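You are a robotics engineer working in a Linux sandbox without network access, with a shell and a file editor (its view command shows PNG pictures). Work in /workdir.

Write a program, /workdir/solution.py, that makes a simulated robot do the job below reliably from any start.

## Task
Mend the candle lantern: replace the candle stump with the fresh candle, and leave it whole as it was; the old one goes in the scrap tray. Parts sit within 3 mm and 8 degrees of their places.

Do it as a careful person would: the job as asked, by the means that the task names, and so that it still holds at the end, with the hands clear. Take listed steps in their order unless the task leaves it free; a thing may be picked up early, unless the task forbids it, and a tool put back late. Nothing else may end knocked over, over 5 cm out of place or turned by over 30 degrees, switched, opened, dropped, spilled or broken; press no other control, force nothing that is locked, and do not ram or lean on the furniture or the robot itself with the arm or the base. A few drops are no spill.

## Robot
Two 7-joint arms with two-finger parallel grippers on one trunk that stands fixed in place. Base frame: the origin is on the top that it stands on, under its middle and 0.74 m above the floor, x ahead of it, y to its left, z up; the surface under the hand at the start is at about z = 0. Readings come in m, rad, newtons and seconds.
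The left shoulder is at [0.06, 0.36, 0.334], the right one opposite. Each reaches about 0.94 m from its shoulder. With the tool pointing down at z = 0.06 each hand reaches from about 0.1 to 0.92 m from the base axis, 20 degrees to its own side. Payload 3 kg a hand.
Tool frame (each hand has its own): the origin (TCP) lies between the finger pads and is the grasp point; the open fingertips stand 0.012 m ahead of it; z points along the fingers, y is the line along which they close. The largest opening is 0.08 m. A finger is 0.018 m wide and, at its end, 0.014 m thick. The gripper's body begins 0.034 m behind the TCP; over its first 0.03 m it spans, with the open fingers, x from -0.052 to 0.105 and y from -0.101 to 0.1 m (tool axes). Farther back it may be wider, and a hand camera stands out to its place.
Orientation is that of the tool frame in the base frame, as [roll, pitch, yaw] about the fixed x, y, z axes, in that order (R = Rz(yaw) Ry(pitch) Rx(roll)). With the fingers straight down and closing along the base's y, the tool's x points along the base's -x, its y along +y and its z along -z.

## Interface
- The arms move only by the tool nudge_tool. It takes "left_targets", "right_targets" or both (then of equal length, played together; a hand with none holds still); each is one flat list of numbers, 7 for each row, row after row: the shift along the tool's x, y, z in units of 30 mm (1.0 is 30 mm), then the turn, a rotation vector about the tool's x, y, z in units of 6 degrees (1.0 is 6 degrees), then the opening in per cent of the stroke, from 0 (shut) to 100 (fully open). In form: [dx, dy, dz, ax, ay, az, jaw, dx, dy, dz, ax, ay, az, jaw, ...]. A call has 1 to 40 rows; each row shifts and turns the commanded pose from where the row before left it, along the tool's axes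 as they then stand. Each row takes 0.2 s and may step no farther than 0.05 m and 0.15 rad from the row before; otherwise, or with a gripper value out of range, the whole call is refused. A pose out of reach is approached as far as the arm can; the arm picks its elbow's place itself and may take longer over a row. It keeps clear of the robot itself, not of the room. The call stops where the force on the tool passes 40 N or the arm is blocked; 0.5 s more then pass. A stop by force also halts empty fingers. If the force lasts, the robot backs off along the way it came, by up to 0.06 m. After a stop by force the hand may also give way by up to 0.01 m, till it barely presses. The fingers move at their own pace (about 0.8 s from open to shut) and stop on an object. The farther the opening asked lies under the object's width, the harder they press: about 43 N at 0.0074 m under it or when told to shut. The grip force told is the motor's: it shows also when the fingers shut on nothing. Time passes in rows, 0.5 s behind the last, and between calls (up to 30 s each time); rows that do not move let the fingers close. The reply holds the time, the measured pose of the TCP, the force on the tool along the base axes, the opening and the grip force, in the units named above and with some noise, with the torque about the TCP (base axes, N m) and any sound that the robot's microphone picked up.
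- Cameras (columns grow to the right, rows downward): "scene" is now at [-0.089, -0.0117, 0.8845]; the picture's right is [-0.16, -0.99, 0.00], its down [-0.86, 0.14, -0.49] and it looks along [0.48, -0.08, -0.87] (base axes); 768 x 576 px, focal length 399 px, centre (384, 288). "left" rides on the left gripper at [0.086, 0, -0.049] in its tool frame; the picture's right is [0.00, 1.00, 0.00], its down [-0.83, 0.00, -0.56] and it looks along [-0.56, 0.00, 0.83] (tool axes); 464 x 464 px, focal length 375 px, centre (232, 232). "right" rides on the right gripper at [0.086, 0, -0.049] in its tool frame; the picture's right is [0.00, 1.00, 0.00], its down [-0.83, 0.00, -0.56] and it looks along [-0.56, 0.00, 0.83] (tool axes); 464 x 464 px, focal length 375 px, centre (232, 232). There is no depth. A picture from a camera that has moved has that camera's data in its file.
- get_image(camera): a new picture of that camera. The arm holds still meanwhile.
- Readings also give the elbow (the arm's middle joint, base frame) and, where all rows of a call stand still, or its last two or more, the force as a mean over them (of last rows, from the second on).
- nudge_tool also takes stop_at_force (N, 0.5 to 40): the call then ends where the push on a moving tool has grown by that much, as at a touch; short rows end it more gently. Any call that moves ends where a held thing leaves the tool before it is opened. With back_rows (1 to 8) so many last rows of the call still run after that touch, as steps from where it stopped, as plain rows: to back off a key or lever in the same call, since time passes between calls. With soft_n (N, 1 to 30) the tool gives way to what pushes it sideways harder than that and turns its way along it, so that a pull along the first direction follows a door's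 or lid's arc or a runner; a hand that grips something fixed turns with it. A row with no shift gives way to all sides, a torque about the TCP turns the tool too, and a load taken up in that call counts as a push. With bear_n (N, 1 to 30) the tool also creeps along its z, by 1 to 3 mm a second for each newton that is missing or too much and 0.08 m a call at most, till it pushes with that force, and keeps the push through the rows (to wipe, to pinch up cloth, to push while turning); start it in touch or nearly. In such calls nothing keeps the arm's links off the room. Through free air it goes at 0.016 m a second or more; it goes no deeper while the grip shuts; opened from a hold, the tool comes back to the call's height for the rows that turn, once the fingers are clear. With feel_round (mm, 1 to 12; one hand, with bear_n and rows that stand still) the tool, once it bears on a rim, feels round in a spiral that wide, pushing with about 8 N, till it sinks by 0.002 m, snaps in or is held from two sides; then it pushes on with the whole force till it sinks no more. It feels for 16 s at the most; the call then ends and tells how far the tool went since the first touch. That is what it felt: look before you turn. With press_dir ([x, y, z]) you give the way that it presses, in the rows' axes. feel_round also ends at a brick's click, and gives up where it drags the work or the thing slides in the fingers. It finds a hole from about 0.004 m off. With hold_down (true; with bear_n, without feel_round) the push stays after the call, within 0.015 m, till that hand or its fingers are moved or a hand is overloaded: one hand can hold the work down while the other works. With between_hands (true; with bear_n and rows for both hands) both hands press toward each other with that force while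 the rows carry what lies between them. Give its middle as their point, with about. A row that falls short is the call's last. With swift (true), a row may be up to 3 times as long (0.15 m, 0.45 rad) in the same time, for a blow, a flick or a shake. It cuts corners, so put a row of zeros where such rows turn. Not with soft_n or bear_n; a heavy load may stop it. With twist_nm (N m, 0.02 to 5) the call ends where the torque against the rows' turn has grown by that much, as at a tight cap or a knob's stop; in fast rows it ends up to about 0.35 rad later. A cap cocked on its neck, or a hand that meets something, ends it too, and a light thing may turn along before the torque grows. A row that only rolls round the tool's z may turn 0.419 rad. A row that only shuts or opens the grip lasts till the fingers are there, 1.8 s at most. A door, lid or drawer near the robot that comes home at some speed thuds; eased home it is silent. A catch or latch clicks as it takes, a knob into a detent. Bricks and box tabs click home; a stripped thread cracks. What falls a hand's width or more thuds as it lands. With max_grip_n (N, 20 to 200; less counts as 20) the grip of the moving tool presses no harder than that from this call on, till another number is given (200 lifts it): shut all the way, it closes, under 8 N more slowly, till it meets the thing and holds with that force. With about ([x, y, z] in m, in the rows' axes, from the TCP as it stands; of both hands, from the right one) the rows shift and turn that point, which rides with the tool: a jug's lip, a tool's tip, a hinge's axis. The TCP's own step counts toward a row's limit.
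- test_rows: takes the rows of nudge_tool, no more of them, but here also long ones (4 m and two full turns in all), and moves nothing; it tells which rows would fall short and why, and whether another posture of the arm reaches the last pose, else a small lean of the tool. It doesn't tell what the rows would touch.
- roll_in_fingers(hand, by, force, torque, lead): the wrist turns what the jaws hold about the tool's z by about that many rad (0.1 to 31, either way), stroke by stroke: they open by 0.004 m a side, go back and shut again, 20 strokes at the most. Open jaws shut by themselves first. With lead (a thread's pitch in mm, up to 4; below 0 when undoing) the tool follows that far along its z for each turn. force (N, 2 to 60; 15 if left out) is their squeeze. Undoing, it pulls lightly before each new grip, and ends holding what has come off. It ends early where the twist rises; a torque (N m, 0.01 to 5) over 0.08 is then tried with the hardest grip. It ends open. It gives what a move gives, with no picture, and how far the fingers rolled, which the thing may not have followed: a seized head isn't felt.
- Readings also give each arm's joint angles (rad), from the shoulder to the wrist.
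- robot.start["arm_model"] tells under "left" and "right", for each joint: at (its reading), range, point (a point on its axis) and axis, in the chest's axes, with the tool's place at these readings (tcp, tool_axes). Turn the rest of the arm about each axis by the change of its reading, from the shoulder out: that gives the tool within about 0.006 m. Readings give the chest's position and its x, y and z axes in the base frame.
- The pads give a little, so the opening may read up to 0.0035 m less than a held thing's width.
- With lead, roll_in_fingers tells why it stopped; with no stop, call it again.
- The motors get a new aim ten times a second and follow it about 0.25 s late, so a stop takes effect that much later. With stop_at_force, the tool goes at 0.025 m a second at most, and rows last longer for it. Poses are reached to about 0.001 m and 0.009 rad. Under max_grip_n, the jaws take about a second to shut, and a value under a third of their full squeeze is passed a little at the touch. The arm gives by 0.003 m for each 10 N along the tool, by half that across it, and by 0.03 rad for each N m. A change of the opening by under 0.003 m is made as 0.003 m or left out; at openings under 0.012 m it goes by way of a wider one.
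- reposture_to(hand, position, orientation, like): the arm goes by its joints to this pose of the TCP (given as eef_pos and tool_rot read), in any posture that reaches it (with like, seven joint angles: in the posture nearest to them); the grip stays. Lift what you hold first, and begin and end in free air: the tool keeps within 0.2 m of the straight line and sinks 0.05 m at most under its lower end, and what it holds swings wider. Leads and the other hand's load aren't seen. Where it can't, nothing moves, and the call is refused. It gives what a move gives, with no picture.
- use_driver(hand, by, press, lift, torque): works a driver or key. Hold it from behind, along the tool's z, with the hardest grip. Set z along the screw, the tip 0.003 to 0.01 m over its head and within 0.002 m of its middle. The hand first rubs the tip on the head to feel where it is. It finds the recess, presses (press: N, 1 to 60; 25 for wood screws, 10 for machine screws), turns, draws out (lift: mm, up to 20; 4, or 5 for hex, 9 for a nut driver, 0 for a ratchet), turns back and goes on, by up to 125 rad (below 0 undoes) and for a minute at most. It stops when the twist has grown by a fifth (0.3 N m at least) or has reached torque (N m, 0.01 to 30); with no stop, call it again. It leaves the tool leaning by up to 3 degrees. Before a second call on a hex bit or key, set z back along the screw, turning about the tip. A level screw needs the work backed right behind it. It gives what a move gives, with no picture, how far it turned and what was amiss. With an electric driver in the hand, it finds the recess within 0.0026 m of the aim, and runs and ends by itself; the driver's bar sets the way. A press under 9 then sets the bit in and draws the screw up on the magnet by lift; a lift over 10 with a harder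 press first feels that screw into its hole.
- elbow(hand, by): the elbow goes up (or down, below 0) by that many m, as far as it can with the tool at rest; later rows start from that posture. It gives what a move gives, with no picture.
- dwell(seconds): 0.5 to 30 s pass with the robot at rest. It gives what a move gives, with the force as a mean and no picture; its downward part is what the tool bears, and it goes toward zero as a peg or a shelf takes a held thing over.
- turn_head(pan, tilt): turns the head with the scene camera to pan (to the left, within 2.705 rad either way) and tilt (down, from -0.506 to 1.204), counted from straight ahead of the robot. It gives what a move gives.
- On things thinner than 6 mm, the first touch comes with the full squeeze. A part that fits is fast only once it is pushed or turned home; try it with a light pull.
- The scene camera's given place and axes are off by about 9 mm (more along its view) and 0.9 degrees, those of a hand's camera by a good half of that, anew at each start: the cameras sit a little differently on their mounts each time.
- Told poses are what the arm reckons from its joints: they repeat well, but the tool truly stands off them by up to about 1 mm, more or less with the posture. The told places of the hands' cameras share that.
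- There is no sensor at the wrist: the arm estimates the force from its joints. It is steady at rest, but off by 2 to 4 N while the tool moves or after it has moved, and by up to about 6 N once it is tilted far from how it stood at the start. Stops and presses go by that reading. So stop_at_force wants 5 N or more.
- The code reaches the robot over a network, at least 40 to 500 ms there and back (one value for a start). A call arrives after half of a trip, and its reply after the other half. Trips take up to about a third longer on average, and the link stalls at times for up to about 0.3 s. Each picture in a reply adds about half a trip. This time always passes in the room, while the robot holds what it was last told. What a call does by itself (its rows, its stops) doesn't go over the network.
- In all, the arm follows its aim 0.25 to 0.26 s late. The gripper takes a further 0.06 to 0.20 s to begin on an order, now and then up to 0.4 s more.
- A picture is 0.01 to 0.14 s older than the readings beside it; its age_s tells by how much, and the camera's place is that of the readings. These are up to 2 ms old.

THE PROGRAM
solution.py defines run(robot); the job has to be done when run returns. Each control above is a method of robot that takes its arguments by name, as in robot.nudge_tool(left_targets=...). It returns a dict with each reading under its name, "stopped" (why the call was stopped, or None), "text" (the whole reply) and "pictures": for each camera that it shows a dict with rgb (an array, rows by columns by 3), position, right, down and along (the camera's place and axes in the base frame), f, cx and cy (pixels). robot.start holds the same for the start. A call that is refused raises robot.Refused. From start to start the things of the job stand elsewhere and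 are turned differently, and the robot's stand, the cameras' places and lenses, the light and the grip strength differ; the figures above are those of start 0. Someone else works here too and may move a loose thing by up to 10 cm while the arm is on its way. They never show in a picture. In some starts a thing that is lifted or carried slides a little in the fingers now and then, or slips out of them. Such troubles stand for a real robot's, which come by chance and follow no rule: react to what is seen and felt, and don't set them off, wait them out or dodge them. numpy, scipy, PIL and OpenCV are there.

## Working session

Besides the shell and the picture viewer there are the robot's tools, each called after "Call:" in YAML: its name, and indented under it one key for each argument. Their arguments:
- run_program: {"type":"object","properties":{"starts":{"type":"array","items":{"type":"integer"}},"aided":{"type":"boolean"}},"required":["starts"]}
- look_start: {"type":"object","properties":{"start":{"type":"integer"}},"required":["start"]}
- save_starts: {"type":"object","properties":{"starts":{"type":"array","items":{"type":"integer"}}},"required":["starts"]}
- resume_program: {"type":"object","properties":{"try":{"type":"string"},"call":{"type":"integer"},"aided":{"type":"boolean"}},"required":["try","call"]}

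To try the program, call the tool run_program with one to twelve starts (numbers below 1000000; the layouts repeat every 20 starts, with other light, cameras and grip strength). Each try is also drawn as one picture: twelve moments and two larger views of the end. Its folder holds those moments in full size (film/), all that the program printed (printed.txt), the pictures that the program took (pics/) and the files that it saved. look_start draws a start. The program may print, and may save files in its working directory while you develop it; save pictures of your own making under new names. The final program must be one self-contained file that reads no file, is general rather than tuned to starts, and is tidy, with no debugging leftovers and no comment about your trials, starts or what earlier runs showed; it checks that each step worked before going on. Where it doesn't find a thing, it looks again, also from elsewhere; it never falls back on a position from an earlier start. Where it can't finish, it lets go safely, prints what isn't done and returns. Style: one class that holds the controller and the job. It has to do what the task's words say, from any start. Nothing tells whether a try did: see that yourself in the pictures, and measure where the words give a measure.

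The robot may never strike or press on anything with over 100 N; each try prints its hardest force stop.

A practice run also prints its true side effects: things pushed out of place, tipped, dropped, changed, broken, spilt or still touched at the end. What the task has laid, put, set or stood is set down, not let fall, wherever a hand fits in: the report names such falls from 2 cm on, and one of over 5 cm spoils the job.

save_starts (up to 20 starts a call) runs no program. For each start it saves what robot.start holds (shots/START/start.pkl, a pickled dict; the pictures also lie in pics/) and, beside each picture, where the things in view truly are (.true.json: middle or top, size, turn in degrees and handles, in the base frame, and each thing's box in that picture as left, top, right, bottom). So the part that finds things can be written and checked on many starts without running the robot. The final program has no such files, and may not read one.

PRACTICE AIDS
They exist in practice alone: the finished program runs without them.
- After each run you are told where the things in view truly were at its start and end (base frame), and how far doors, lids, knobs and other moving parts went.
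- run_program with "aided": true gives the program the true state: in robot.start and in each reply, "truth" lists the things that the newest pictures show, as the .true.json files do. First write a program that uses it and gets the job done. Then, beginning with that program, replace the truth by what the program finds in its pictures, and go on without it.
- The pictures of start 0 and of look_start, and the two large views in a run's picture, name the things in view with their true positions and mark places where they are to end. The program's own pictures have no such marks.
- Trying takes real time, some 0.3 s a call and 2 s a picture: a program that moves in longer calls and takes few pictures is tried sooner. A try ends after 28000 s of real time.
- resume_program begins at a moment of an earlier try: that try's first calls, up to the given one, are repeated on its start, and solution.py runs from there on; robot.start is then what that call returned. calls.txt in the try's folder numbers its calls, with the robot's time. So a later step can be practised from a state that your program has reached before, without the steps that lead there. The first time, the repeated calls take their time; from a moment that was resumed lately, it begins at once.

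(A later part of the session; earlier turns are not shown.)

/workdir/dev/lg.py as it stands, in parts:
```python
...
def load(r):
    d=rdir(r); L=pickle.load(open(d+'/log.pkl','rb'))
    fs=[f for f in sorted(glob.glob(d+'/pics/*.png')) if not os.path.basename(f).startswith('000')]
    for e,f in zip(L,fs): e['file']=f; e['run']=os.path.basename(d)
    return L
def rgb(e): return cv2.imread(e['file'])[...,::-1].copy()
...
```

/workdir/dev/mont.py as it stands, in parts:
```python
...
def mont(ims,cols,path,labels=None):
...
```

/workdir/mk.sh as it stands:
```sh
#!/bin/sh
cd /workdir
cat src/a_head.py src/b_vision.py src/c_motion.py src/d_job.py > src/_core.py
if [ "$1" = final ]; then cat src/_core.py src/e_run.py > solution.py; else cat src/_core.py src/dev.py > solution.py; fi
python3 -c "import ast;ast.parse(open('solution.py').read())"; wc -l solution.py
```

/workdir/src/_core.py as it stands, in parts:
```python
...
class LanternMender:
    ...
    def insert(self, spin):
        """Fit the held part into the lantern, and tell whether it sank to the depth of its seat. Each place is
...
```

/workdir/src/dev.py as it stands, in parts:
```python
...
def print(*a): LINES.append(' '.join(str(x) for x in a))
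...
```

```bash
cd /workdir; diff -r src_bak8 src; cat src/dev.py; cat src/chaos5.py src/x4.py; cat dev/lg.py; cat mkc5.sh mkx.sh
```

```text
diff -r src_bak8/_core.py src/_core.py
53,54c53,54
< LYING = {"cap": (130, 48), "candle": (95,)}
< WAIST = {"cap": (0.016, 0.056), "candle": (0.036, 0.05)}
---
> LYING = {"cap": (130, 48), "chimney": (88,), "candle": (95,)}
> WAIST = {"cap": (0.016, 0.056), "chimney": (0.16, 0.053), "candle": (0.036, 0.05)}
381c381
<         around, radius = (pose, 0.02) if share > 0.6 else (self.at[name], radius)
---
>         around, radius = (pose, 0.02) if share > 0.6 else (self.at[name], radius + WAIST[name][0])
978c978
<         back, over = np.radians(LEAN * min(1, (self.tilt[name] - 15) / np.ptp(LEAN)))
---
>         back, over = np.radians(LEAN * min(1, (self.tilt[name] - 15 * (name != "chimney")) / np.ptp(LEAN)))
982,984c982,985
<         lowest = max(front * np.sin(over) - underside * np.cos(over), 0.015) + 0.003
<         self.move(*(base @ motion([0, 0, 0.06, 0, lean, 0]) for lean in (back, over)), step=0.008, stop_at_force=20)
<         self.follow([base @ motion([0, 0, lowest, 0, over, 0])], step=0.002, stop_at_force=8)
---
>         low = max(front * np.sin(over) - underside * np.cos(over), 0.015, WAIST[name][0] - 0.013) + 0.003
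>         high = max(low + 0.03, 0.06)
>         self.move(*(base @ motion([0, 0, high, 0, lean, 0]) for lean in (back, over)), step=0.008, stop_at_force=20)
>         self.follow([base @ motion([0, 0, low, 0, over, 0])], step=0.002, stop_at_force=8)
986c987
<         self.move(self.aim[self.hand] @ upright(0, 0, 0.06), base @ upright(0.05, 0, 0.13), step=0.01)
---
>         self.move(self.aim[self.hand] @ upright(0, 0, 0.06), base @ upright(0.05, 0, high + 0.07), step=0.01)
990a992,993
>         if name == "chimney" and self.tilt[name]:  # the hand has to lean away from its belly
>             lean = -0.35 * np.cos(turn)
diff -r src_bak8/a_head.py src/a_head.py
53,54c53,54
< LYING = {"cap": (130, 48), "candle": (95,)}
< WAIST = {"cap": (0.016, 0.056), "candle": (0.036, 0.05)}
---
> LYING = {"cap": (130, 48), "chimney": (88,), "candle": (95,)}
> WAIST = {"cap": (0.016, 0.056), "chimney": (0.16, 0.053), "candle": (0.036, 0.05)}
diff -r src_bak8/b_vision.py src/b_vision.py
269c269
<         around, radius = (pose, 0.02) if share > 0.6 else (self.at[name], radius)
---
>         around, radius = (pose, 0.02) if share > 0.6 else (self.at[name], radius + WAIST[name][0])
Only in src: chaos5.py
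diff -r src_bak8/d_job.py src/d_job.py
307c307
<         back, over = np.radians(LEAN * min(1, (self.tilt[name] - 15) / np.ptp(LEAN)))
---
>         back, over = np.radians(LEAN * min(1, (self.tilt[name] - 15 * (name != "chimney")) / np.ptp(LEAN)))
311,313c311,314
<         lowest = max(front * np.sin(over) - underside * np.cos(over), 0.015) + 0.003
<         self.move(*(base @ motion([0, 0, 0.06, 0, lean, 0]) for lean in (back, over)), step=0.008, stop_at_force=20)
<         self.follow([base @ motion([0, 0, lowest, 0, over, 0])], step=0.002, stop_at_force=8)
---
>         low = max(front * np.sin(over) - underside * np.cos(over), 0.015, WAIST[name][0] - 0.013) + 0.003
>         high = max(low + 0.03, 0.06)
>         self.move(*(base @ motion([0, 0, high, 0, lean, 0]) for lean in (back, over)), step=0.008, stop_at_force=20)
>         self.follow([base @ motion([0, 0, low, 0, over, 0])], step=0.002, stop_at_force=8)
315c316
<         self.move(self.aim[self.hand] @ upright(0, 0, 0.06), base @ upright(0.05, 0, 0.13), step=0.01)
---
>         self.move(self.aim[self.hand] @ upright(0, 0, 0.06), base @ upright(0.05, 0, high + 0.07), step=0.01)
319a321,322
>         if name == "chimney" and self.tilt[name]:  # the hand has to lean away from its belly
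>             lean = -0.35 * np.cos(turn)
Only in src: x4.py
import pickle, time, traceback
np.set_printoptions(precision=1, suppress=True, linewidth=200)
NM = {'foot': 'lantern foot', 'candle': 'fresh candle', 'tray': 'scrap tray', 'leaflet': 'leaflet', 'cap': 'smoke cap', 'chimney': 'glass chimney', 'stump': 'candle stump'}
HH = {'foot': .0125, 'candle': .032, 'leaflet': .133, 'cap': .026, 'chimney': .0875, 'stump': .029, 'tray': .004}
TRUTH = False
LINES = []
def print(*a): LINES.append(' '.join(str(x) for x in a))
class Dev(LanternMender):
    def __init__(s, robot):
        s.log = []; s.last = {}; s.truth = {}; s.n = 0; s.t0 = time.time()
        super().__init__(robot)
    def call(s, control, **a):
        r = super().call(control, **a); s.n += 1
        if r.get('stopped') and 'as much as was asked' not in r['stopped']: print(f'   [{s.n}] t={s.reading["time"]} STOP', r['stopped'][:90], 'z', s.pose()[2, 3].round(4), 'gap', s.gap())
        for k in r:
            if control != 'get_image' and ('leant' in k or 'reach' in k or 'heard' in k or 'sound' in k or 'micro' in k): print(f'   [{s.n}] NOTE', k, r[k])
        for t in r.get('truth') or []:
            for k, n in NM.items():
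                if t['name'] == n and 'centre' in t:
                    c = np.array(t['centre']); held = k == s.held
                    if held: c = apply(np.linalg.inv(s.pose()), c); t = dict(t, tilt=round(abs(t['tilt'] - np.degrees(np.arccos(min(1, s.pose()[2, 2]))))))
                    now = (held, c, t['yaw'] - np.degrees(yaw_of(s.pose())) * held, t['tilt'])
                    old = s.last.get(k)
                    if old and old[0] == held and (np.linalg.norm(old[1] - c) > 0.0022 or abs(wrap(now[2] - old[2], 360)) > 2.5 or abs(old[3] - now[3]) > 2):
                        print(f'   [{s.n}] !!! TRUE', 'SLIDE' if held else 'MOVE', k, old[1] * 1000, '->', c * 1000, 'yaw', round(wrap(now[2] - old[2], 360)), 'tilt', old[3], now[3], 'hand', s.pose()[:3, 3] * 1000, 'gap', s.gap())
                    s.last[k] = now
        if control == 'get_image':
            s.truth = {k: t for t in r.get('truth') or [] for k, n in NM.items() if t['name'] == n}
            cam = a['camera']; p = {k: v for k, v in r['pictures'][cam].items() if k != 'rgb'}
            import sys
            f = sys._getframe(); st = []
            while f: st.append(f.f_code.co_name); f = f.f_back
            s.log.append(dict(n=s.n, cam=cam, pic=p, truth=s.truth, at=dict(s.at), on=dict(s.on), held=s.held, grasp=s.grasp.copy(), mount=dict(s.mount), hand=s.hand,
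                              reading={k: v for k, v in s.reading.items() if k not in ('pictures', 'truth', 'arm_model')}, where=[w for w in st[2:7] if w not in ('transfer', 'mend', 'run')][:2]))
        return r
    def err(s, name):
        t = s.truth.get(name)
        if not t: return ''
        c = apply(s.at[name], np.array([0, 0, HH[name]]))
        if s.tilt[name]:
            a = np.radians(s.tilt[name]); k = HH[name] - WAIST[name][0]; c = apply(s.at[name], np.array([-k * np.sin(a), 0, s.grip_height[name] - 0.003 + k * np.cos(a)]))
        tilt = np.degrees(np.arccos(min(1, s.at[name][2, 2])))
        return f"err {(c - t.get('centre', t.get('top'))) * 1000} yaw {np.degrees(wrap(yaw_of(s.at[name]) - np.radians(t['yaw']), np.pi / 2)):.1f} tilt {tilt:.1f}/{t.get('tilt')}"
    def fit(s, *a):
        r = super().fit(*a); s.shares = getattr(s, 'shares', []) + [round(float(r[1]), 2)]; return r
    def edges(s, *a):
        r = super().edges(*a)
        if a[-1] == 1: s.shares = s.shares + [len(r[0][1])]
        return r
    def spot(s, view, name, *a):
        s.shares = []; ok = super().spot(view, name, *a)
        print(f'   [{s.n}] {s.log[-1]["where"]} spot {name} {ok} {"LYING %d" % s.tilt[name] if s.tilt[name] else ""} {s.shares if len(s.shares) < 13 else s.shares[:1] + [max(s.shares[i:i + 4]) for i in range(len(s.shares) - 12, len(s.shares), 4)]}', s.err(name), f'z={s.pose()[2,3]:.3f}'); return ok
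    def spot_held(s, view):
        s.shares = []; g = s.grasp; r = super().spot_held(view)
        print(f'   [{s.n}] held {s.held} {s.shares} d={(s.grasp - g)[:3, 3] * 1000}', s.err(s.held), 'gap', s.gap()); return r
    def adjust_mount(s, names, sg):
        ok = super().adjust_mount(names, sg)
        print('   mount', len(ok), len(sg), s.hand, between(np.eye(4), s.mount[s.hand]) * 1000, s.err(names)); return ok
    def survey(s):
        super().survey(); print('   survey', {n: (s.at[n][:2, 3] * 1000, s.err(n)) for n in ('foot', 'candle', 'tray', 'leaflet') if n in s.at}, len(s.bare))
    def transfer(s, name, goal):
        print(f'== {name} -> {goal} call {s.n} t={s.reading["time"]} real {time.time() - s.t0:.0f}'); return super().transfer(name, goal)
    def pick(s, name, turn):
        super().pick(name, turn); print(f'   [{s.n}] picked', 'SLID' * bool(abs(s.grasp[2, 3] + s.grip_height[name]) > 0.003), name, s.hand, 'gap', s.gap(), s.grasp[:3, 3] * 1000, 'q', np.array(s.reading[s.hand + '_joint angles']))
    def follow(s, goals, step=0.03, **g):
        r = super().follow(goals, step, **g)
        if g.get('stop_at_force') == 10:
            T = s.truth; rel = ''
            print(f'   [{s.n}] probe {s.held}', between(goals[-1], s.pose())[:3] * 1000, 'FREE' if (s.pose() - goals[-1])[2, 3] < 0.0011 else 'CAUGHT')
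        return r
    def spins(s, name, onto, pose, hand, turn):
        r = super().spins(name, onto, pose, hand, turn)
        if name not in SQUARE and (s.held or onto == 'foot'):
            e = s.ease(hand, pose[:2, 3], pose[2, 3] + s.grip_height[name], yaw_of(pose) + np.arange(24) * np.pi / 12 + turn, [name] + (s.stack('foot') if onto == 'foot' else []))
            if s.held: print(f'   [{s.n}] SPIN', name, onto, round(np.degrees(r[0])), 'turn', round(np.degrees(turn)), 'keep', round(e[0], 3), 'best', round(e.max(), 3))
        return r
    def plan(s, name, goal, hands):
        r = super().plan(name, goal, hands)
        if name not in SQUARE and goal == 'foot':
            hand = r[1]; onto, pose = s.destination(name, goal, hand); rows = []
            for turn, ease, awk in s.grips(name, hand):
                e = s.ease(hand, pose[:2, 3], pose[2, 3] + s.grip_height[name], np.array([yaw_of(pose) + turn]), [name] + s.stack('foot'))
                rows.append((round(np.degrees(turn)), round(1000 * ease), round(1000 * e[0])))
            print(f'   [{s.n}] PLAN', name, onto, round(np.degrees(r[2])), [r for r in rows if r[1] > -1 or r[2] > -1])
        return r
    def tip_up(s, name):
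        print(f'   [{s.n}] TIP', name, s.hand, s.tilt[name], s.at[name][:2, 3], s.polar(s.hand, *s.at[name][:2, 3], yaw_of(s.at[name]))); super().tip_up(name)
    def insert(s, spin):
        try: return super().insert(spin)
        except RuntimeError: print('   insert raised'); raise
    def touch_down(s, goal):
        r = super().touch_down(goal); print(f'   [{s.n}] touch', round(r * 1000, 1), s.held, s.err(s.held), 'at', goal[:3, 3] * 1000, 'xy off', (s.pose() - goal)[:2, 3] * 1000); return r
def run(robot):
    d = Dev(robot)
    try: d.mend()
    except BaseException: print(traceback.format_exc())
    finally:
        print('END calls', d.n, 'pics', len(d.log), 't', d.reading['time'], 'real', round(time.time() - d.t0))
        open('dev.txt', 'w').write('\n'.join(LINES) + '\n')
        pickle.dump(d.log, open('log.pkl', 'wb'))
# practice only: lets go of the chimney while it moves off or onto the foot
class Chaos(Dev):
    def __init__(s, robot):
        super().__init__(robot)
        s.rng = np.random.default_rng(int(robot.start['pictures']['scene']['rgb'][::50, ::50].sum()))
        s.left = DROPS; s.goal = None
    def place(s, goal):
        s.goal = goal; return super().place(goal)
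    def follow(s, goals, step=0.03, **g):
        if s.left and s.held == 'chimney' and not s.tilt['chimney'] and s.goal == WHEN and len(goals) > 3:
            pts = [a @ motion(between(a, b) * f) for a, b in zip(goals, goals[1:]) for f in (0, .25, .5, .75)]
            d = [np.linalg.norm((p - s.at['foot'])[:2, 3]) for p in pts]
            ok = [i for i, x in enumerate(d) if NEAR[0] < x < NEAR[1]]
            if ok:
                i = s.rng.choice(ok); s.left -= 1
                super().follow(list(goals[:i // 4 + 1]) + [pts[i]], step)
                print(f'   [{s.n}] CHAOS drop', round(d[i], 3), 'z', s.at['chimney'][2, 3].round(3))
                s.held = None; s.set_jaw(0.08); s.call('dwell', seconds=2.0)
                s.fallen.add('chimney'); s.settle('chimney')
                raise RuntimeError('the chimney slipped out of the fingers')
        return super().follow(goals, step, **g)
    def transfer(s, name, goal):
        if not s.left and STOP and name == 'stump': raise RuntimeError('enough')
        return super().transfer(name, goal)
Dev = Chaos
class Collect(Dev):
    def find(s, name, hand=None):
        if name not in s.fallen: return super().find(name, hand)
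        s.call('dwell', seconds=3.0)
        for st in ((CRUISE, 0.06, 0), (0.47, 0.15, 0)):
            s.travel(s.viewpoint(name, *st), within=0.1); s.unwind(); s.look()
        s.overview()
        t = s.truth.get('chimney')
        if t and t['centre'][2] > 0:
            s.at[name] = upright(*t['centre'][:2], 0)
            s.use(s.reachers(s.at[name][:2, 3])[0] if s.hand not in s.reachers(s.at[name][:2, 3]) else s.hand)
            s.travel(s.viewpoint(name, CRUISE, 0.06, 0.03), within=0.1); s.look()
        raise ValueError('enough')
Dev = Collect
import sys,glob,pickle,cv2,numpy as np,os
sys.path.insert(0,'/workdir/dev')
from mont import mont
exec(open('/workdir/src/_core.py').read())
np.set_printoptions(precision=2, suppress=True, linewidth=200)
NM = {'foot': 'lantern foot', 'candle': 'fresh candle', 'tray': 'scrap tray', 'leaflet': 'leaflet', 'cap': 'smoke cap', 'chimney': 'glass chimney', 'stump': 'candle stump'}
HH = {'foot': .0125, 'candle': .032, 'leaflet': .133, 'cap': .026, 'chimney': .0875, 'stump': .029, 'tray': .004}
def rdir(r): return r if os.path.isdir(str(r)) else glob.glob(f'/workdir/runs/{int(r):03d}_*')[0]
def load(r):
    d=rdir(r); L=pickle.load(open(d+'/log.pkl','rb'))
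    fs=[f for f in sorted(glob.glob(d+'/pics/*.png')) if not os.path.basename(f).startswith('000')]
    for e,f in zip(L,fs): e['file']=f; e['run']=os.path.basename(d)
    return L
def rgb(e): return cv2.imread(e['file'])[...,::-1].copy()
class R: pass
_m=None
def restore(e):
    global _m
    if _m is None:
        r=R(); r.start=e['reading']; _m=LanternMender(r)
    m=_m; m.reading=e['reading']; m.at=dict(e['at']); m.on=dict(e['on']); m.held=e['held']; m.grasp=e['grasp'].copy(); m.mount=dict(e['mount']); m.hand=e['hand']
    p=dict(e['pic']); p['rgb']=rgb(e)
    return m,m.develop(e['cam'],p)
def draw(im,m,v,name,pose,col=(255,0,0)):
    pts,n,c=m.outline(v,name,pose,4)
    for u in m.project(v,apply(pose,pts)):
        if (u>=0).all() and u[0]<im.shape[1]-1 and u[1]<im.shape[0]-1: im[int(u[1]+.5),int(u[0]+.5)]=col
if __name__=='__main__':
    L=load(sys.argv[1]); a=int(sys.argv[2]) if len(sys.argv)>2 else 0; b=int(sys.argv[3]) if len(sys.argv)>3 else 9999
    L=[e for e in L if a<=e['n']<=b and (e['cam']!='scene' or a==b)]
    k=0.75 if len(L)>8 else 1
    mont([cv2.resize(rgb(e),None,fx=k,fy=k,interpolation=cv2.INTER_AREA) for e in L],min(len(L),5 if k<1 else 4),'/tmp/m.png',[f"{e['n']} {e['where'][0]}" for e in L])
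#!/bin/sh
cd /workdir; ./mk.sh >/dev/null; (cat solution.py; echo "DROPS, WHEN, NEAR, STOP = $1"; cat src/chaos5.py) > /tmp/s.py; mv /tmp/s.py solution.py; python3 -c "import ast;ast.parse(open('solution.py').read())"
#!/bin/sh
cd /workdir; ./mk.sh >/dev/null; (cat solution.py; echo "$3"; sed "s/RUN/$1/; s/CALL/$2/" src/x2.py) > /tmp/s.py; mv /tmp/s.py solution.py
```

```bash
cd /workdir; cat > /tmp/v54.py <<'E'
import sys; sys.path.insert(0,'/workdir/dev')
from lg import *
ims=[];lab=[]
for d in sorted(glob.glob('/workdir/runs/054_*')):
    L=load(d)
    t=[e['truth'].get('chimney') for e in L[-4:]]
    tt=[x for x in t if x]
    print(os.path.basename(d), [(e['cam'],e['where'][0]) for e in L[-4:]], tt[-1] if tt else None)
    if tt and tt[-1]['tilt']>45:
        for e in L[-4:]:
            im=rgb(e)
            im=cv2.resize(im,(464,348)) if e['cam']=='scene' else im
            c=np.zeros((464,464,3),np.uint8); c[:im.shape[0]]=im
            ims.append(cv2.resize(c,None,fx=.8,fy=.8,interpolation=cv2.INTER_AREA)); lab.append(os.path.basename(d)[-3:])
mont(ims[:16],4,'/tmp/m.png',lab[:16]); mont(ims[16:],4,'/tmp/m2.png',lab[16:])
E
python3 /tmp/v54.py
```

```text
054_start501 [('left', 'find'), ('left', 'find'), ('scene', 'overview'), ('left', 'find')] {'name': 'glass chimney', 'centre': [0.35, -0.02, 0.104], 'size': [0.104, 0.104, 0.175], 'yaw': -155.0, 'tilt': 0, 'foot_top_z': [0.016, 0.191]}
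054_start503 [('right', 'find'), ('right', 'find'), ('scene', 'overview'), ('right', 'find')] {'name': 'glass chimney', 'centre': [0.21, 0.103, 0.104], 'size': [0.104, 0.104, 0.175], 'yaw': -101.0, 'tilt': 0, 'foot_top_z': [0.016, 0.191]}
054_start504 [('left', 'find'), ('left', 'find'), ('scene', 'overview'), ('left', 'find')] {'name': 'glass chimney', 'centre': [0.453, 0.12, 0.048], 'size': [0.104, 0.104, 0.175], 'yaw': 2.0, 'tilt': 104, 'foot_top_z': [-0.037, 0.133]}
054_start506 [('left', 'find'), ('left', 'find'), ('scene', 'overview'), ('left', 'find')] {'name': 'glass chimney', 'centre': [0.376, 0.145, 0.048], 'size': [0.104, 0.104, 0.175], 'yaw': -9.0, 'tilt': 104, 'foot_top_z': [-0.044, 0.14]}
054_start507 [('left', 'find'), ('left', 'find'), ('scene', 'overview'), ('left', 'find')] {'name': 'glass chimney', 'centre': [0.39, 0.165, 0.048], 'size': [0.104, 0.104, 0.175], 'yaw': 90.0, 'tilt': 104, 'foot_top_z': [-0.033, 0.129]}
054_start508 [('right', 'find'), ('right', 'find'), ('scene', 'overview'), ('right', 'find')] {'name': 'glass chimney', 'centre': [0.375, 0.222, 0.115], 'size': [0.104, 0.104, 0.175], 'yaw': -98.0, 'tilt': 25, 'foot_top_z': [0.008, 0.223]}
054_start510 [('left', 'find'), ('left', 'find'), ('scene', 'overview'), ('left', 'find')] {'name': 'glass chimney', 'centre': [0.203, -0.076, 0.115], 'size': [0.104, 0.104, 0.175], 'yaw': -113.0, 'tilt': 18, 'foot_top_z': [0.012, 0.218]}
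054_start512 [('left', 'find'), ('left', 'find'), ('scene', 'overview'), ('left', 'find')] {'name': 'glass chimney', 'centre': [0.437, 0.193, 0.048], 'size': [0.104, 0.104, 0.175], 'yaw': 43.0, 'tilt': 104, 'foot_top_z': [-0.032, 0.128]}
054_start513 [('right', 'find'), ('right', 'find'), ('scene', 'overview'), ('right', 'find')] {'name': 'glass chimney', 'centre': [0.325, 0.244, 0.048], 'size': [0.104, 0.104, 0.175], 'yaw': 114.0, 'tilt': 104, 'foot_top_z': [-0.029, 0.125]}
054_start515 [('left', 'find'), ('left', 'find'), ('scene', 'overview'), ('left', 'find')] {'name': 'glass chimney', 'centre': [0.657, 0.311, 0.048], 'size': [0.104, 0.104, 0.175], 'yaw': 144.0, 'tilt': 104, 'foot_top_z': [-0.029, 0.125]}
054_start516 [('right', 'find'), ('right', 'find'), ('scene', 'overview'), ('right', 'find')] {'name': 'glass chimney', 'centre': [0.463, -0.029, 0.048], 'size': [0.104, 0.104, 0.175], 'yaw': -131.0, 'tilt': 104, 'foot_top_z': [-0.045, 0.14]}
054_start517 [('left', 'find'), ('left', 'find'), ('scene', 'overview'), ('left', 'find')] {'name': 'glass chimney', 'centre': [0.393, 0.213, 0.088], 'size': [0.104, 0.104, 0.175], 'yaw': -29.0, 'tilt': 0, 'foot_top_z': [0.0, 0.175]}
```

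View /tmp/m.png

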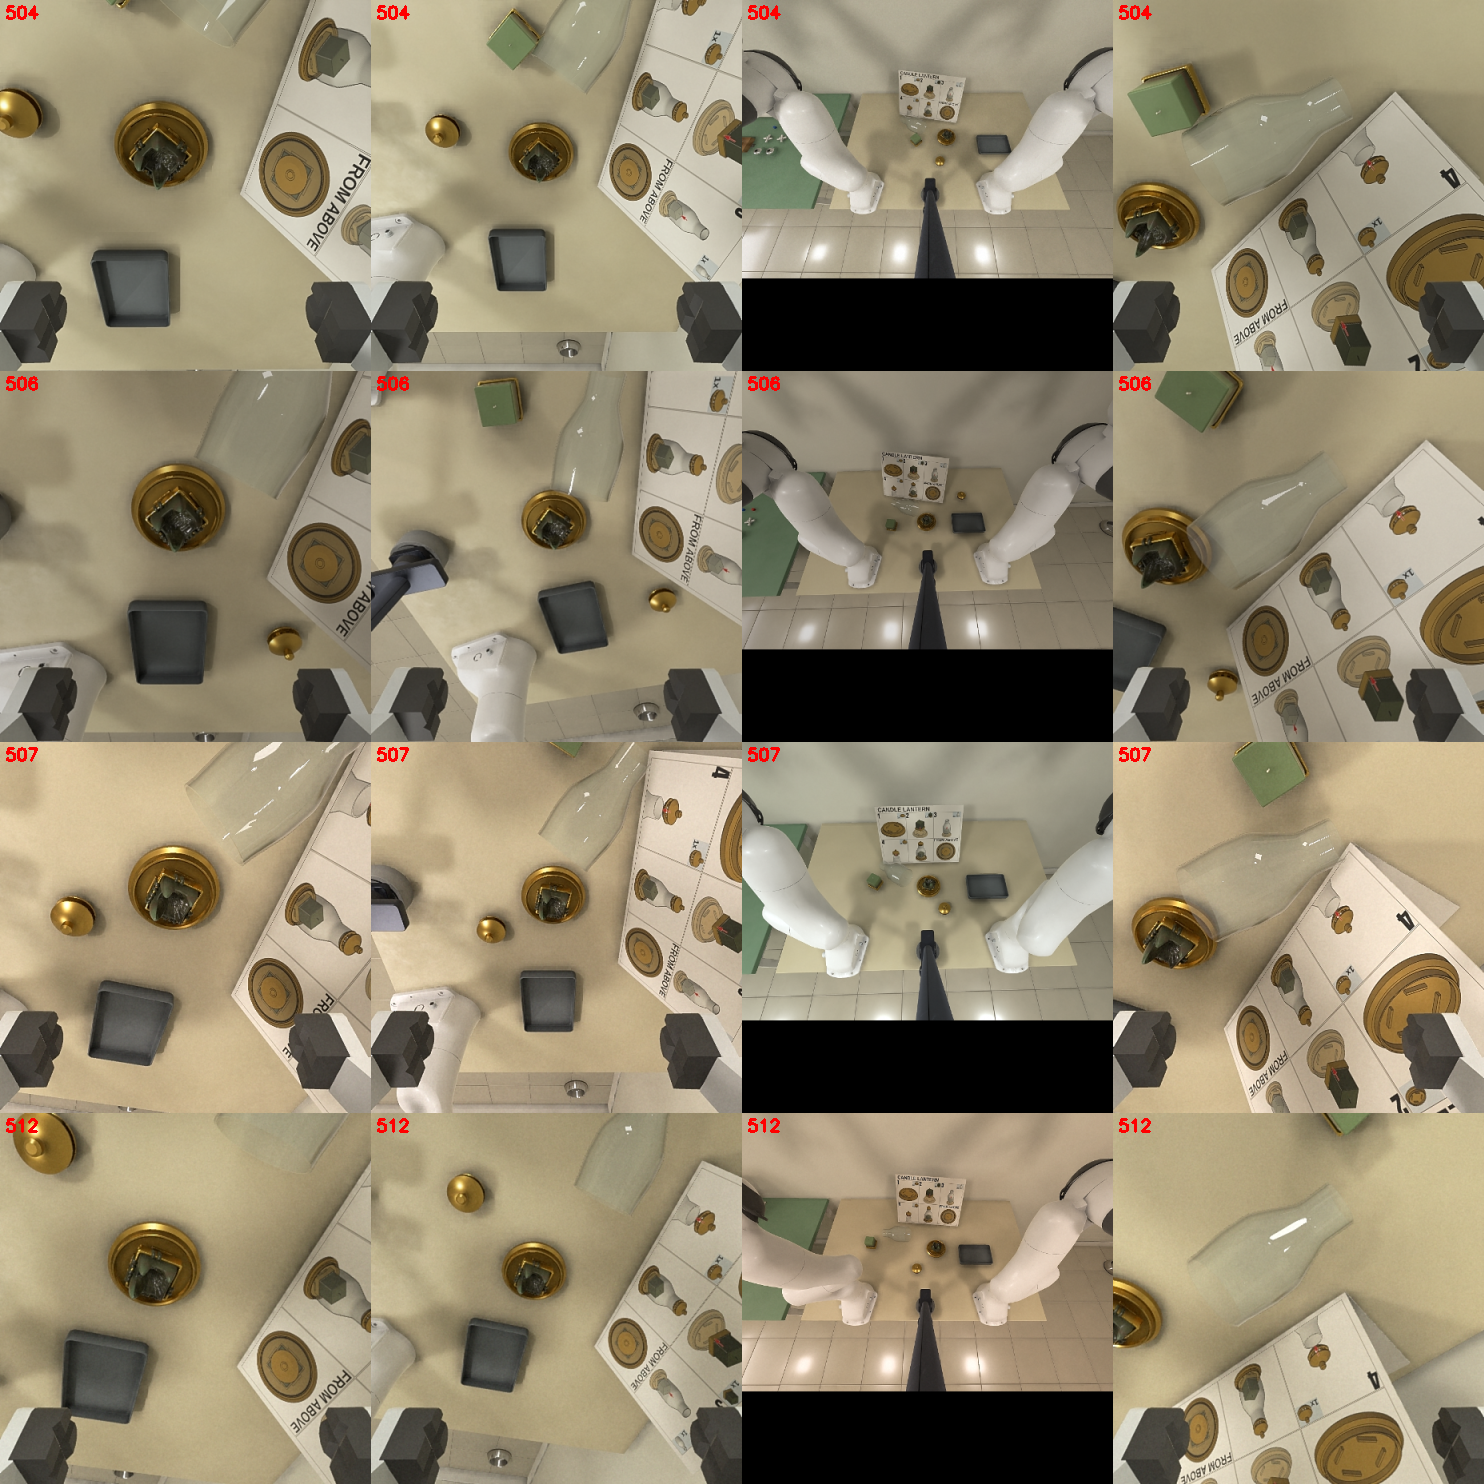

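View /tmp/m2.png

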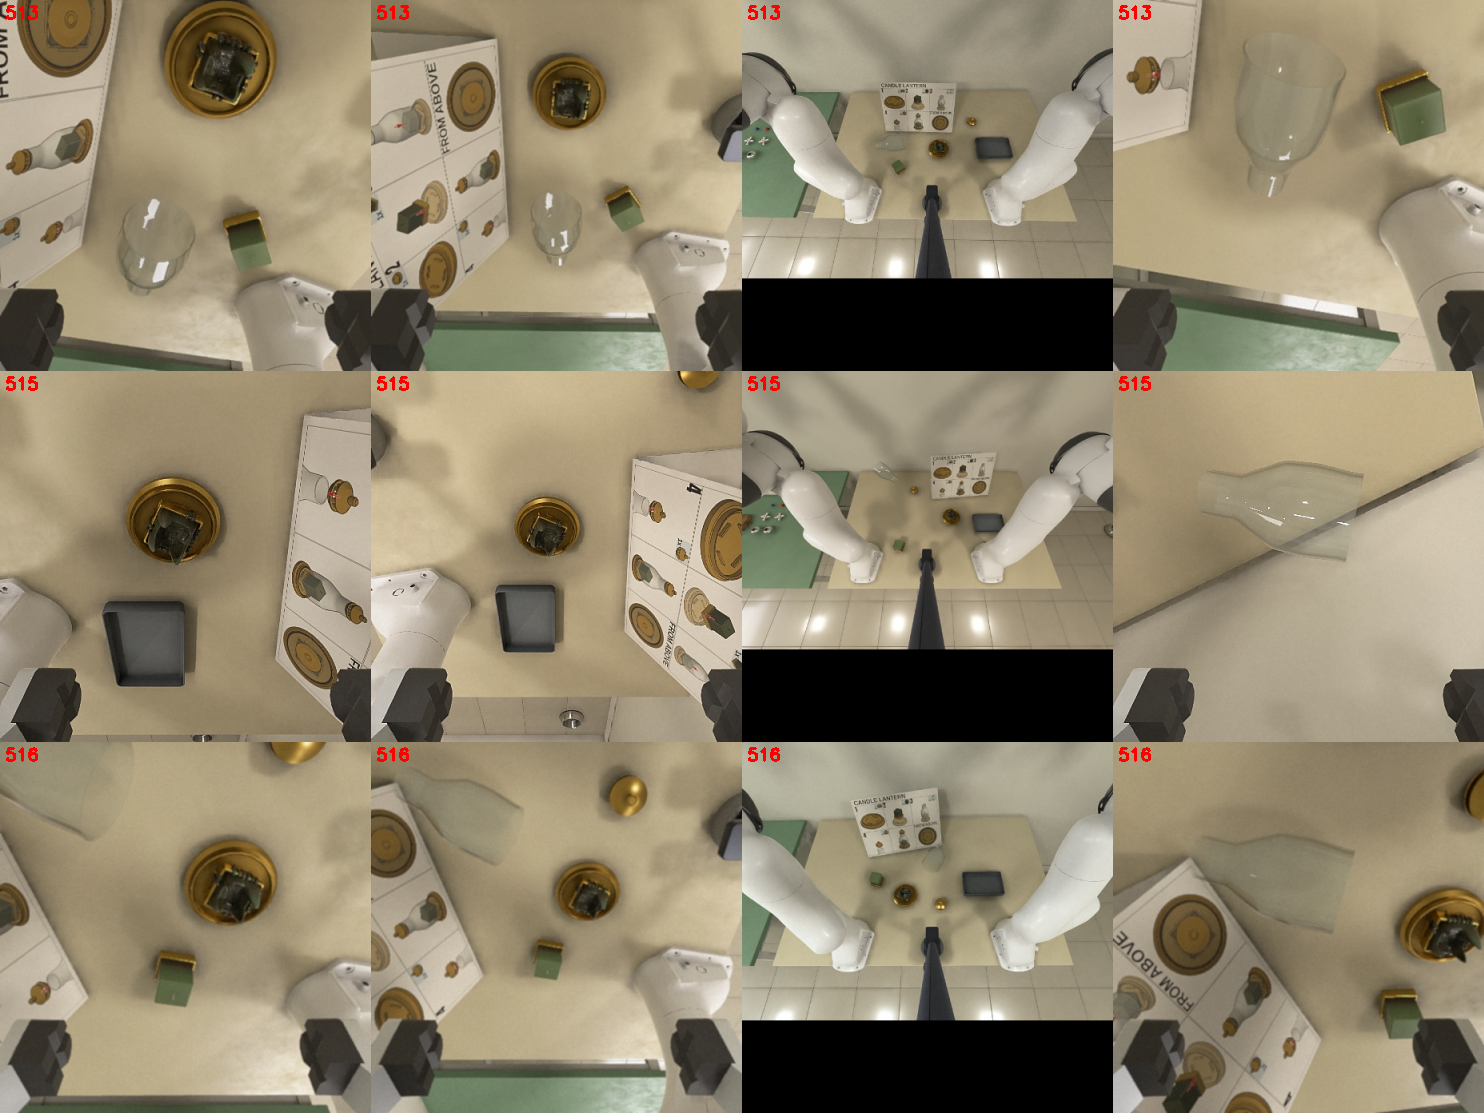

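```bash
cd /workdir/runs; for d in $(ls -d *_start* ); do if [ ! -f $d/dev.txt ] && grep -q "slipped" $d/printed.txt 2>/dev/null; then echo "$d: $(grep -h slipped $d/printed.txt | tr '\n' ' ' | cut -c1-200)"; fi; done; echo; echo dev:; for d in $(ls -d *_start* ); do if [ -f $d/dev.txt ] && ! grep -q CHAOS $d/dev.txt && grep -q "slipped" $d/dev.txt 2>/dev/null; then echo "$d: $(grep -h slipped $d/dev.txt | tr '\n' ' ' | cut -c1-200)"; fi; done; ls -d *_start* | wc -l; ls 051_start7014; tail -5 051_start7014/calls.txt | cut -c1-200
```

```text
010_start5: cap to table: the cap slipped out of the fingers cap to table: the cap slipped out of the fingers candle to foot: the candle slipped out of the fingers 
026_start1009: Bringing the cap to the foot: the cap slipped out of the fingers. 
026_start1011: Bringing the chimney to the foot: the chimney slipped out of the fingers. 
028_start2015: Bringing the cap to the foot: the cap slipped out of the fingers. Bringing the cap to the foot: the cap slipped out of the fingers. 
028_start2019: Bringing the chimney to the foot: the chimney slipped out of the fingers. 
028_start2027: Bringing the stump to the tray: the stump slipped out of the fingers. 
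028_start2030: Bringing the chimney to the foot: the chimney slipped out of the fingers. 
029_start3020: Bringing the chimney to the table: the chimney slipped out of the fingers. Bringing the stump to the tray: the stump slipped out of the fingers. Bringing the candle to the foot: the candle slipped out
031_start4016: Bringing the cap to the foot: the cap slipped out of the fingers. 
031_start4018: Bringing the cap to the foot: the cap slipped out of the fingers. 
031_start4019: Bringing the chimney to the foot: the chimney slipped out of the fingers. Bringing the cap to the foot: the cap slipped out of the fingers. Bringing the cap to the foot: the cap slipped out of the fin
040_start5002: Bringing the chimney to the foot: the chimney slipped out of the fingers. 
040_start5005: Bringing the stump to the tray: the stump slipped out of the fingers. 
040_start5009: Bringing the chimney to the foot: the chimney slipped out of the fingers. 
048_start6001: Bringing the chimney to the foot: the chimney slipped out of the fingers. 
048_start6002: Bringing the stump to the tray: the stump slipped out of the fingers. 
048_start6007: Bringing the stump to the tray: the stump slipped out of the fingers. Bringing the stump to the tray: the stump slipped out of the fingers. 
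048_start6019: Bringing the stump to the tray: the stump slipped out of the fingers. 
051_start7014: Bringing the chimney to the table: the chimney slipped out of the fingers. 

dev:
011_start5: stump to tray: the stump slipped out of the fingers chimney to foot: the chimney slipped out of the fingers 
013_start15: stump to tray: the stump slipped out of the fingers 
013_start16: stump to tray: the stump slipped out of the fingers 
013_start19: stump to tray: the stump slipped out of the fingers stump to tray: the stump slipped out of the fingers 
013_start25: stump to tray: the stump slipped out of the fingers 
014_start100: Bringing the cap to the foot: the cap slipped out of the fingers. 
014_start102: Bringing the stump to the tray: the stump slipped out of the fingers. 
019_start108: Bringing the stump to the tray: the stump slipped out of the fingers. Bringing the cap to the foot: the cap slipped out of the fingers. 
019_start112: Bringing the stump to the tray: the stump slipped out of the fingers. 
020_start115: Bringing the chimney to the table: the chimney slipped out of the fingers. 
022_start126: Bringing the cap to the table: the cap slipped out of the fingers. 
022_start134: Bringing the chimney to the table: the chimney slipped out of the fingers. 
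023_start140: Bringing the stump to the tray: the stump slipped out of the fingers. 
023_start141: Bringing the stump to the tray: the stump slipped out of the fingers. 
024_start150: Bringing the chimney to the foot: the chimney slipped out of the fingers. 
024_start158: Bringing the stump to the tray: the stump slipped out of the fingers. 
027_start1007: Bringing the chimney to the foot: the chimney slipped out of the fingers. 
035_start202: Bringing the cap to the table: the cap slipped out of the fingers. 
039_start264: Bringing the cap to the table: the cap slipped out of the fingers. 
041_start5009: Bringing the cap to the foot: the cap slipped out of the fingers. 
054_start501: Bringing the chimney to the table: the chimney slipped out of the fingers. 
285
calls.txt
film
film.png
pics
printed.txt
solution.py
188 336.3 s nudge_tool
189 337.9 s nudge_tool
190 338.2 s get_image
191 339.8 s nudge_tool
192 342.7 s nudge_tool
```

```bash
cd /workdir; rm -rf src_chimney; cp -r src src_chimney; for f in a_head b_vision c_motion d_job e_run; do cp src_bak8/$f.py src/$f.py; done; ./mk.sh final; cmp solution.py final_v6.py && echo same
```

```text
1175 solution.py
same
```

Call:
run_program:
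  starts: [8018,8019,8000,8001,8002,8003,8004,8005,8006,8007]

```text
start 8018: the program ran to its end; ended at 365 s after 221 calls; force stops 0; side effects: none; picture: runs/055_start8018/film.png
truly, at the start (base frame, m): lantern foot middle [0.223, 0.27, 0.013], turned -109.0 degrees; fresh candle middle [0.273, 0.013, 0.032], turned 144.0 degrees; glass chimney middle [0.223, 0.27, 0.104], turned -109.0 degrees; smoke cap middle [0.223, 0.27, 0.209], turned -109.0 degrees; candle stump middle [0.223, 0.27, 0.045], turned -109.0 degrees; scrap tray top [0.31, -0.21, 0.004], turned -90.0 degrees; leaflet middle [0.602, 0.075, 0.133], turned -71.0 degrees
truly, at the end (base frame, m): lantern foot middle [0.223, 0.27, 0.013], turned -109.0 degrees; fresh candle middle [0.224, 0.27, 0.048], turned 161.0 degrees; glass chimney middle [0.223, 0.271, 0.104], turned -109.0 degrees; smoke cap middle [0.223, 0.27, 0.209], turned -109.0 degrees; candle stump middle [0.312, -0.174, 0.033], turned 135.0 degrees; scrap tray top [0.31, -0.21, 0.004], turned -90.0 degrees
The lantern is whole again with the fresh candle; the stump is in the scrap tray.

start 8019: the program ran to its end; ended at 449 s after 242 calls; force stops 0; side effects: none; picture: runs/055_start8019/film.png
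truly, at the start (base frame, m): lantern foot middle [0.309, 0.109, 0.013], turned -42.0 degrees; fresh candle middle [0.336, 0.259, 0.032], turned -58.0 degrees; glass chimney middle [0.309, 0.109, 0.104], turned -42.0 degrees; smoke cap middle [0.309, 0.109, 0.209], turned -42.0 degrees; candle stump middle [0.309, 0.109, 0.045], turned -42.0 degrees; scrap tray top [0.26, -0.26, 0.004], turned -90.0 degrees; leaflet middle [0.58, 0.061, 0.133], turned -95.0 degrees
truly, at the end (base frame, m): lantern foot middle [0.309, 0.109, 0.013], turned -42.0 degrees; fresh candle middle [0.31, 0.109, 0.048], turned -42.0 degrees; glass chimney middle [0.31, 0.11, 0.104], turned -42.0 degrees; smoke cap middle [0.31, 0.11, 0.209], turned -44.0 degrees; candle stump middle [0.26, -0.262, 0.033], turned 76.0 degrees; scrap tray top [0.26, -0.26, 0.004], turned -90.0 degrees; leaflet middle [0.58, 0.061, 0.133], turned -95.0 degrees
Bringing the stump to the tray: the stump slipped out of the fingers.
The lantern is whole again with the fresh candle; the stump is in the scrap tray.

start 8000: the program ran to its end; ended at 687 s after 437 calls; force stops 0; side effects: none; picture: runs/055_start8000/film.png
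truly, at the start (base frame, m): lantern foot middle [0.251, 0.001, 0.013], turned -43.0 degrees; fresh candle middle [0.362, 0.239, 0.032], turned 156.0 degrees; glass chimney middle [0.251, 0.001, 0.104], turned -43.0 degrees; smoke cap middle [0.251, 0.001, 0.209], turned -43.0 degrees; candle stump middle [0.251, 0.001, 0.045], turned -43.0 degrees; scrap tray top [0.31, -0.36, 0.004], turned -90.0 degrees; leaflet middle [0.604, 0.012, 0.133], turned -72.0 degrees
truly, at the end (base frame, m): lantern foot middle [0.251, 0.001, 0.013], turned -43.0 degrees; fresh candle middle [0.251, 0.0, 0.048], turned 48.0 degrees; glass chimney middle [0.251, 0.001, 0.104], turned -43.0 degrees; smoke cap middle [0.251, 0.001, 0.209], turned -45.0 degrees; candle stump middle [0.31, -0.333, 0.033], turned -60.0 degrees; scrap tray top [0.31, -0.36, 0.004], turned -90.0 degrees
The candle doesn't sink into its seat; taking a new grip.
Bringing the cap to the foot: the cap has moved by 0.083 m.
The lantern is whole again with the fresh candle; the stump is in the scrap tray.

start 8001: the program ran to its end; ended at 418 s after 222 calls; force stops 0; side effects: none; picture: runs/055_start8001/film.png
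truly, at the start (base frame, m): lantern foot middle [0.349, -0.02, 0.013], turned -151.0 degrees; fresh candle middle [0.194, 0.221, 0.032], turned -85.0 degrees; glass chimney middle [0.349, -0.02, 0.104], turned -151.0 degrees; smoke cap middle [0.349, -0.02, 0.209], turned -151.0 degrees; candle stump middle [0.349, -0.02, 0.045], turned -151.0 degrees; scrap tray top [0.26, -0.31, 0.004], turned -90.0 degrees; leaflet middle [0.583, -0.129, 0.133], turned -84.0 degrees
truly, at the end (base frame, m): lantern foot middle [0.349, -0.02, 0.013], turned -151.0 degrees; fresh candle middle [0.35, -0.02, 0.048], turned -62.0 degrees; glass chimney middle [0.35, -0.02, 0.104], turned -153.0 degrees; smoke cap middle [0.35, -0.02, 0.209], turned -152.0 degrees; candle stump middle [0.262, -0.274, 0.033], turned 133.0 degrees; scrap tray top [0.26, -0.31, 0.004], turned -90.0 degrees; leaflet middle [0.583, -0.129, 0.133], turned -84.0 degrees
The lantern is whole again with the fresh candle; the stump is in the scrap tray.

start 8002: the program ran to its end; ended at 407 s after 227 calls; force stops 0; side effects: none; picture: runs/055_start8002/film.png
truly, at the start (base frame, m): lantern foot middle [0.394, 0.107, 0.013], turned -97.0 degrees; fresh candle middle [0.22, 0.229, 0.032], turned 24.0 degrees; glass chimney middle [0.394, 0.107, 0.104], turned -97.0 degrees; smoke cap middle [0.394, 0.107, 0.209], turned -97.0 degrees; candle stump middle [0.394, 0.107, 0.045], turned -97.0 degrees; scrap tray top [0.31, -0.21, 0.004], turned -90.0 degrees; leaflet middle [0.615, 0.141, 0.133], turned -89.0 degrees
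truly, at the end (base frame, m): lantern foot middle [0.394, 0.108, 0.013], turned -97.0 degrees; fresh candle middle [0.394, 0.107, 0.048], turned -7.0 degrees; glass chimney middle [0.395, 0.108, 0.104], turned -97.0 degrees; smoke cap middle [0.394, 0.108, 0.209], turned -97.0 degrees; candle stump middle [0.31, -0.208, 0.033], turned 104.0 degrees; scrap tray top [0.31, -0.21, 0.004], turned -90.0 degrees; leaflet middle [0.615, 0.141, 0.133], turned -89.0 degrees
The lantern is whole again with the fresh candle; the stump is in the scrap tray.

start 8003: the program ran to its end; ended at 474 s after 264 calls; force stops 0; side effects: none; picture: runs/055_start8003/film.png
truly, at the start (base frame, m): lantern foot middle [0.211, 0.102, 0.013], turned -108.0 degrees; fresh candle middle [0.34, 0.306, 0.032], turned -11.0 degrees; glass chimney middle [0.211, 0.102, 0.104], turned -108.0 degrees; smoke cap middle [0.211, 0.102, 0.209], turned -108.0 degrees; candle stump middle [0.211, 0.102, 0.045], turned -108.0 degrees; scrap tray top [0.26, -0.26, 0.004], turned -90.0 degrees; leaflet middle [0.57, 0.098, 0.133], turned -93.0 degrees
truly, at the end (base frame, m): lantern foot middle [0.211, 0.103, 0.013], turned -108.0 degrees; fresh candle middle [0.211, 0.103, 0.048], turned 71.0 degrees; glass chimney middle [0.211, 0.103, 0.104], turned -108.0 degrees; smoke cap middle [0.212, 0.104, 0.209], turned -103.0 degrees; candle stump middle [0.261, -0.26, 0.033], turned -165.0 degrees; scrap tray top [0.26, -0.26, 0.004], turned -90.0 degrees
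The lantern is whole again with the fresh candle; the stump is in the scrap tray.

start 8004: the program ran to its end; ended at 354 s after 213 calls; force stops 0; side effects: none; picture: runs/055_start8004/film.png
truly, at the start (base frame, m): lantern foot middle [0.37, -0.111, 0.013], turned -42.0 degrees; fresh candle middle [0.337, 0.09, 0.032], turned 134.0 degrees; glass chimney middle [0.37, -0.111, 0.104], turned -42.0 degrees; smoke cap middle [0.37, -0.111, 0.209], turned -42.0 degrees; candle stump middle [0.37, -0.111, 0.045], turned -42.0 degrees; scrap tray top [0.31, -0.41, 0.004], turned -90.0 degrees; leaflet middle [0.617, 0.0, 0.133], turned -100.0 degrees
truly, at the end (base frame, m): lantern foot middle [0.371, -0.111, 0.013], turned -42.0 degrees; fresh candle middle [0.371, -0.111, 0.048], turned 139.0 degrees; glass chimney middle [0.371, -0.111, 0.104], turned -42.0 degrees; smoke cap middle [0.371, -0.111, 0.209], turned -42.0 degrees; candle stump middle [0.312, -0.373, 0.033], turned -135.0 degrees; scrap tray top [0.31, -0.41, 0.004], turned -90.0 degrees; leaflet middle [0.617, 0.0, 0.133], turned -100.0 degrees
The lantern is whole again with the fresh candle; the stump is in the scrap tray.

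start 8005: the program ran to its end; ended at 425 s after 222 calls; force stops 0; side effects: none; picture: runs/055_start8005/film.png
truly, at the start (base frame, m): lantern foot middle [0.288, 0.037, 0.013], turned -98.0 degrees; fresh candle middle [0.268, 0.263, 0.032], turned -138.0 degrees; glass chimney middle [0.288, 0.037, 0.104], turned -98.0 degrees; smoke cap middle [0.288, 0.037, 0.209], turned -98.0 degrees; candle stump middle [0.288, 0.037, 0.045], turned -98.0 degrees; scrap tray top [0.26, -0.26, 0.004], turned -90.0 degrees; leaflet middle [0.575, -0.046, 0.133], turned -93.0 degrees
truly, at the end (base frame, m): lantern foot middle [0.289, 0.037, 0.013], turned -98.0 degrees; fresh candle middle [0.289, 0.037, 0.048], turned 172.0 degrees; glass chimney middle [0.291, 0.037, 0.104], turned -98.0 degrees; smoke cap middle [0.29, 0.037, 0.209], turned -98.0 degrees; candle stump middle [0.261, -0.259, 0.033], turned -164.0 degrees; scrap tray top [0.26, -0.26, 0.004], turned -90.0 degrees; leaflet middle [0.575, -0.046, 0.133], turned -93.0 degrees
The lantern is whole again with the fresh candle; the stump is in the scrap tray.

start 8006: the program ran to its end; ended at 504 s after 253 calls; force stops 0; side effects: none; picture: runs/055_start8006/film.png
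truly, at the start (base frame, m): lantern foot middle [0.277, 0.003, 0.013], turned -50.0 degrees; fresh candle middle [0.253, 0.222, 0.032], turned 171.0 degrees; glass chimney middle [0.277, 0.003, 0.104], turned -50.0 degrees; smoke cap middle [0.277, 0.003, 0.209], turned -50.0 degrees; candle stump middle [0.277, 0.003, 0.045], turned -50.0 degrees; scrap tray top [0.26, -0.26, 0.004], turned -90.0 degrees; leaflet middle [0.544, 0.077, 0.133], turned -100.0 degrees
truly, at the end (base frame, m): lantern foot middle [0.277, 0.003, 0.013], turned -50.0 degrees; fresh candle middle [0.277, 0.002, 0.048], turned 40.0 degrees; glass chimney middle [0.278, 0.003, 0.104], turned -51.0 degrees; smoke cap middle [0.277, 0.002, 0.209], turned -50.0 degrees; candle stump middle [0.261, -0.261, 0.033], turned -166.0 degrees; scrap tray top [0.26, -0.26, 0.004], turned -90.0 degrees; leaflet middle [0.544, 0.077, 0.133], turned -100.0 degrees
The lantern is whole again with the fresh candle; the stump is in the scrap tray.

start 8007: the program ran to its end; ended at 424 s after 219 calls; force stops 0; side effects: none; picture: runs/055_start8007/film.png
truly, at the start (base frame, m): lantern foot middle [0.322, -0.012, 0.013], turned -102.0 degrees; fresh candle middle [0.345, 0.255, 0.032], turned -117.0 degrees; glass chimney middle [0.322, -0.012, 0.104], turned -102.0 degrees; smoke cap middle [0.322, -0.012, 0.209], turned -102.0 degrees; candle stump middle [0.322, -0.012, 0.045], turned -102.0 degrees; scrap tray top [0.31, -0.31, 0.004], turned -90.0 degrees; leaflet middle [0.564, 0.026, 0.133], turned -89.0 degrees
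truly, at the end (base frame, m): lantern foot middle [0.322, -0.012, 0.013], turned -102.0 degrees; fresh candle middle [0.322, -0.011, 0.048], turned 169.0 degrees; glass chimney middle [0.322, -0.012, 0.104], turned -102.0 degrees; smoke cap middle [0.321, -0.012, 0.209], turned -102.0 degrees; candle stump middle [0.311, -0.311, 0.033], turned -165.0 degrees; scrap tray top [0.31, -0.31, 0.004], turned -90.0 degrees; leaflet middle [0.564, 0.026, 0.133], turned -89.0 degrees
The lantern is whole again with the fresh candle; the stump is in the scrap tray.
```

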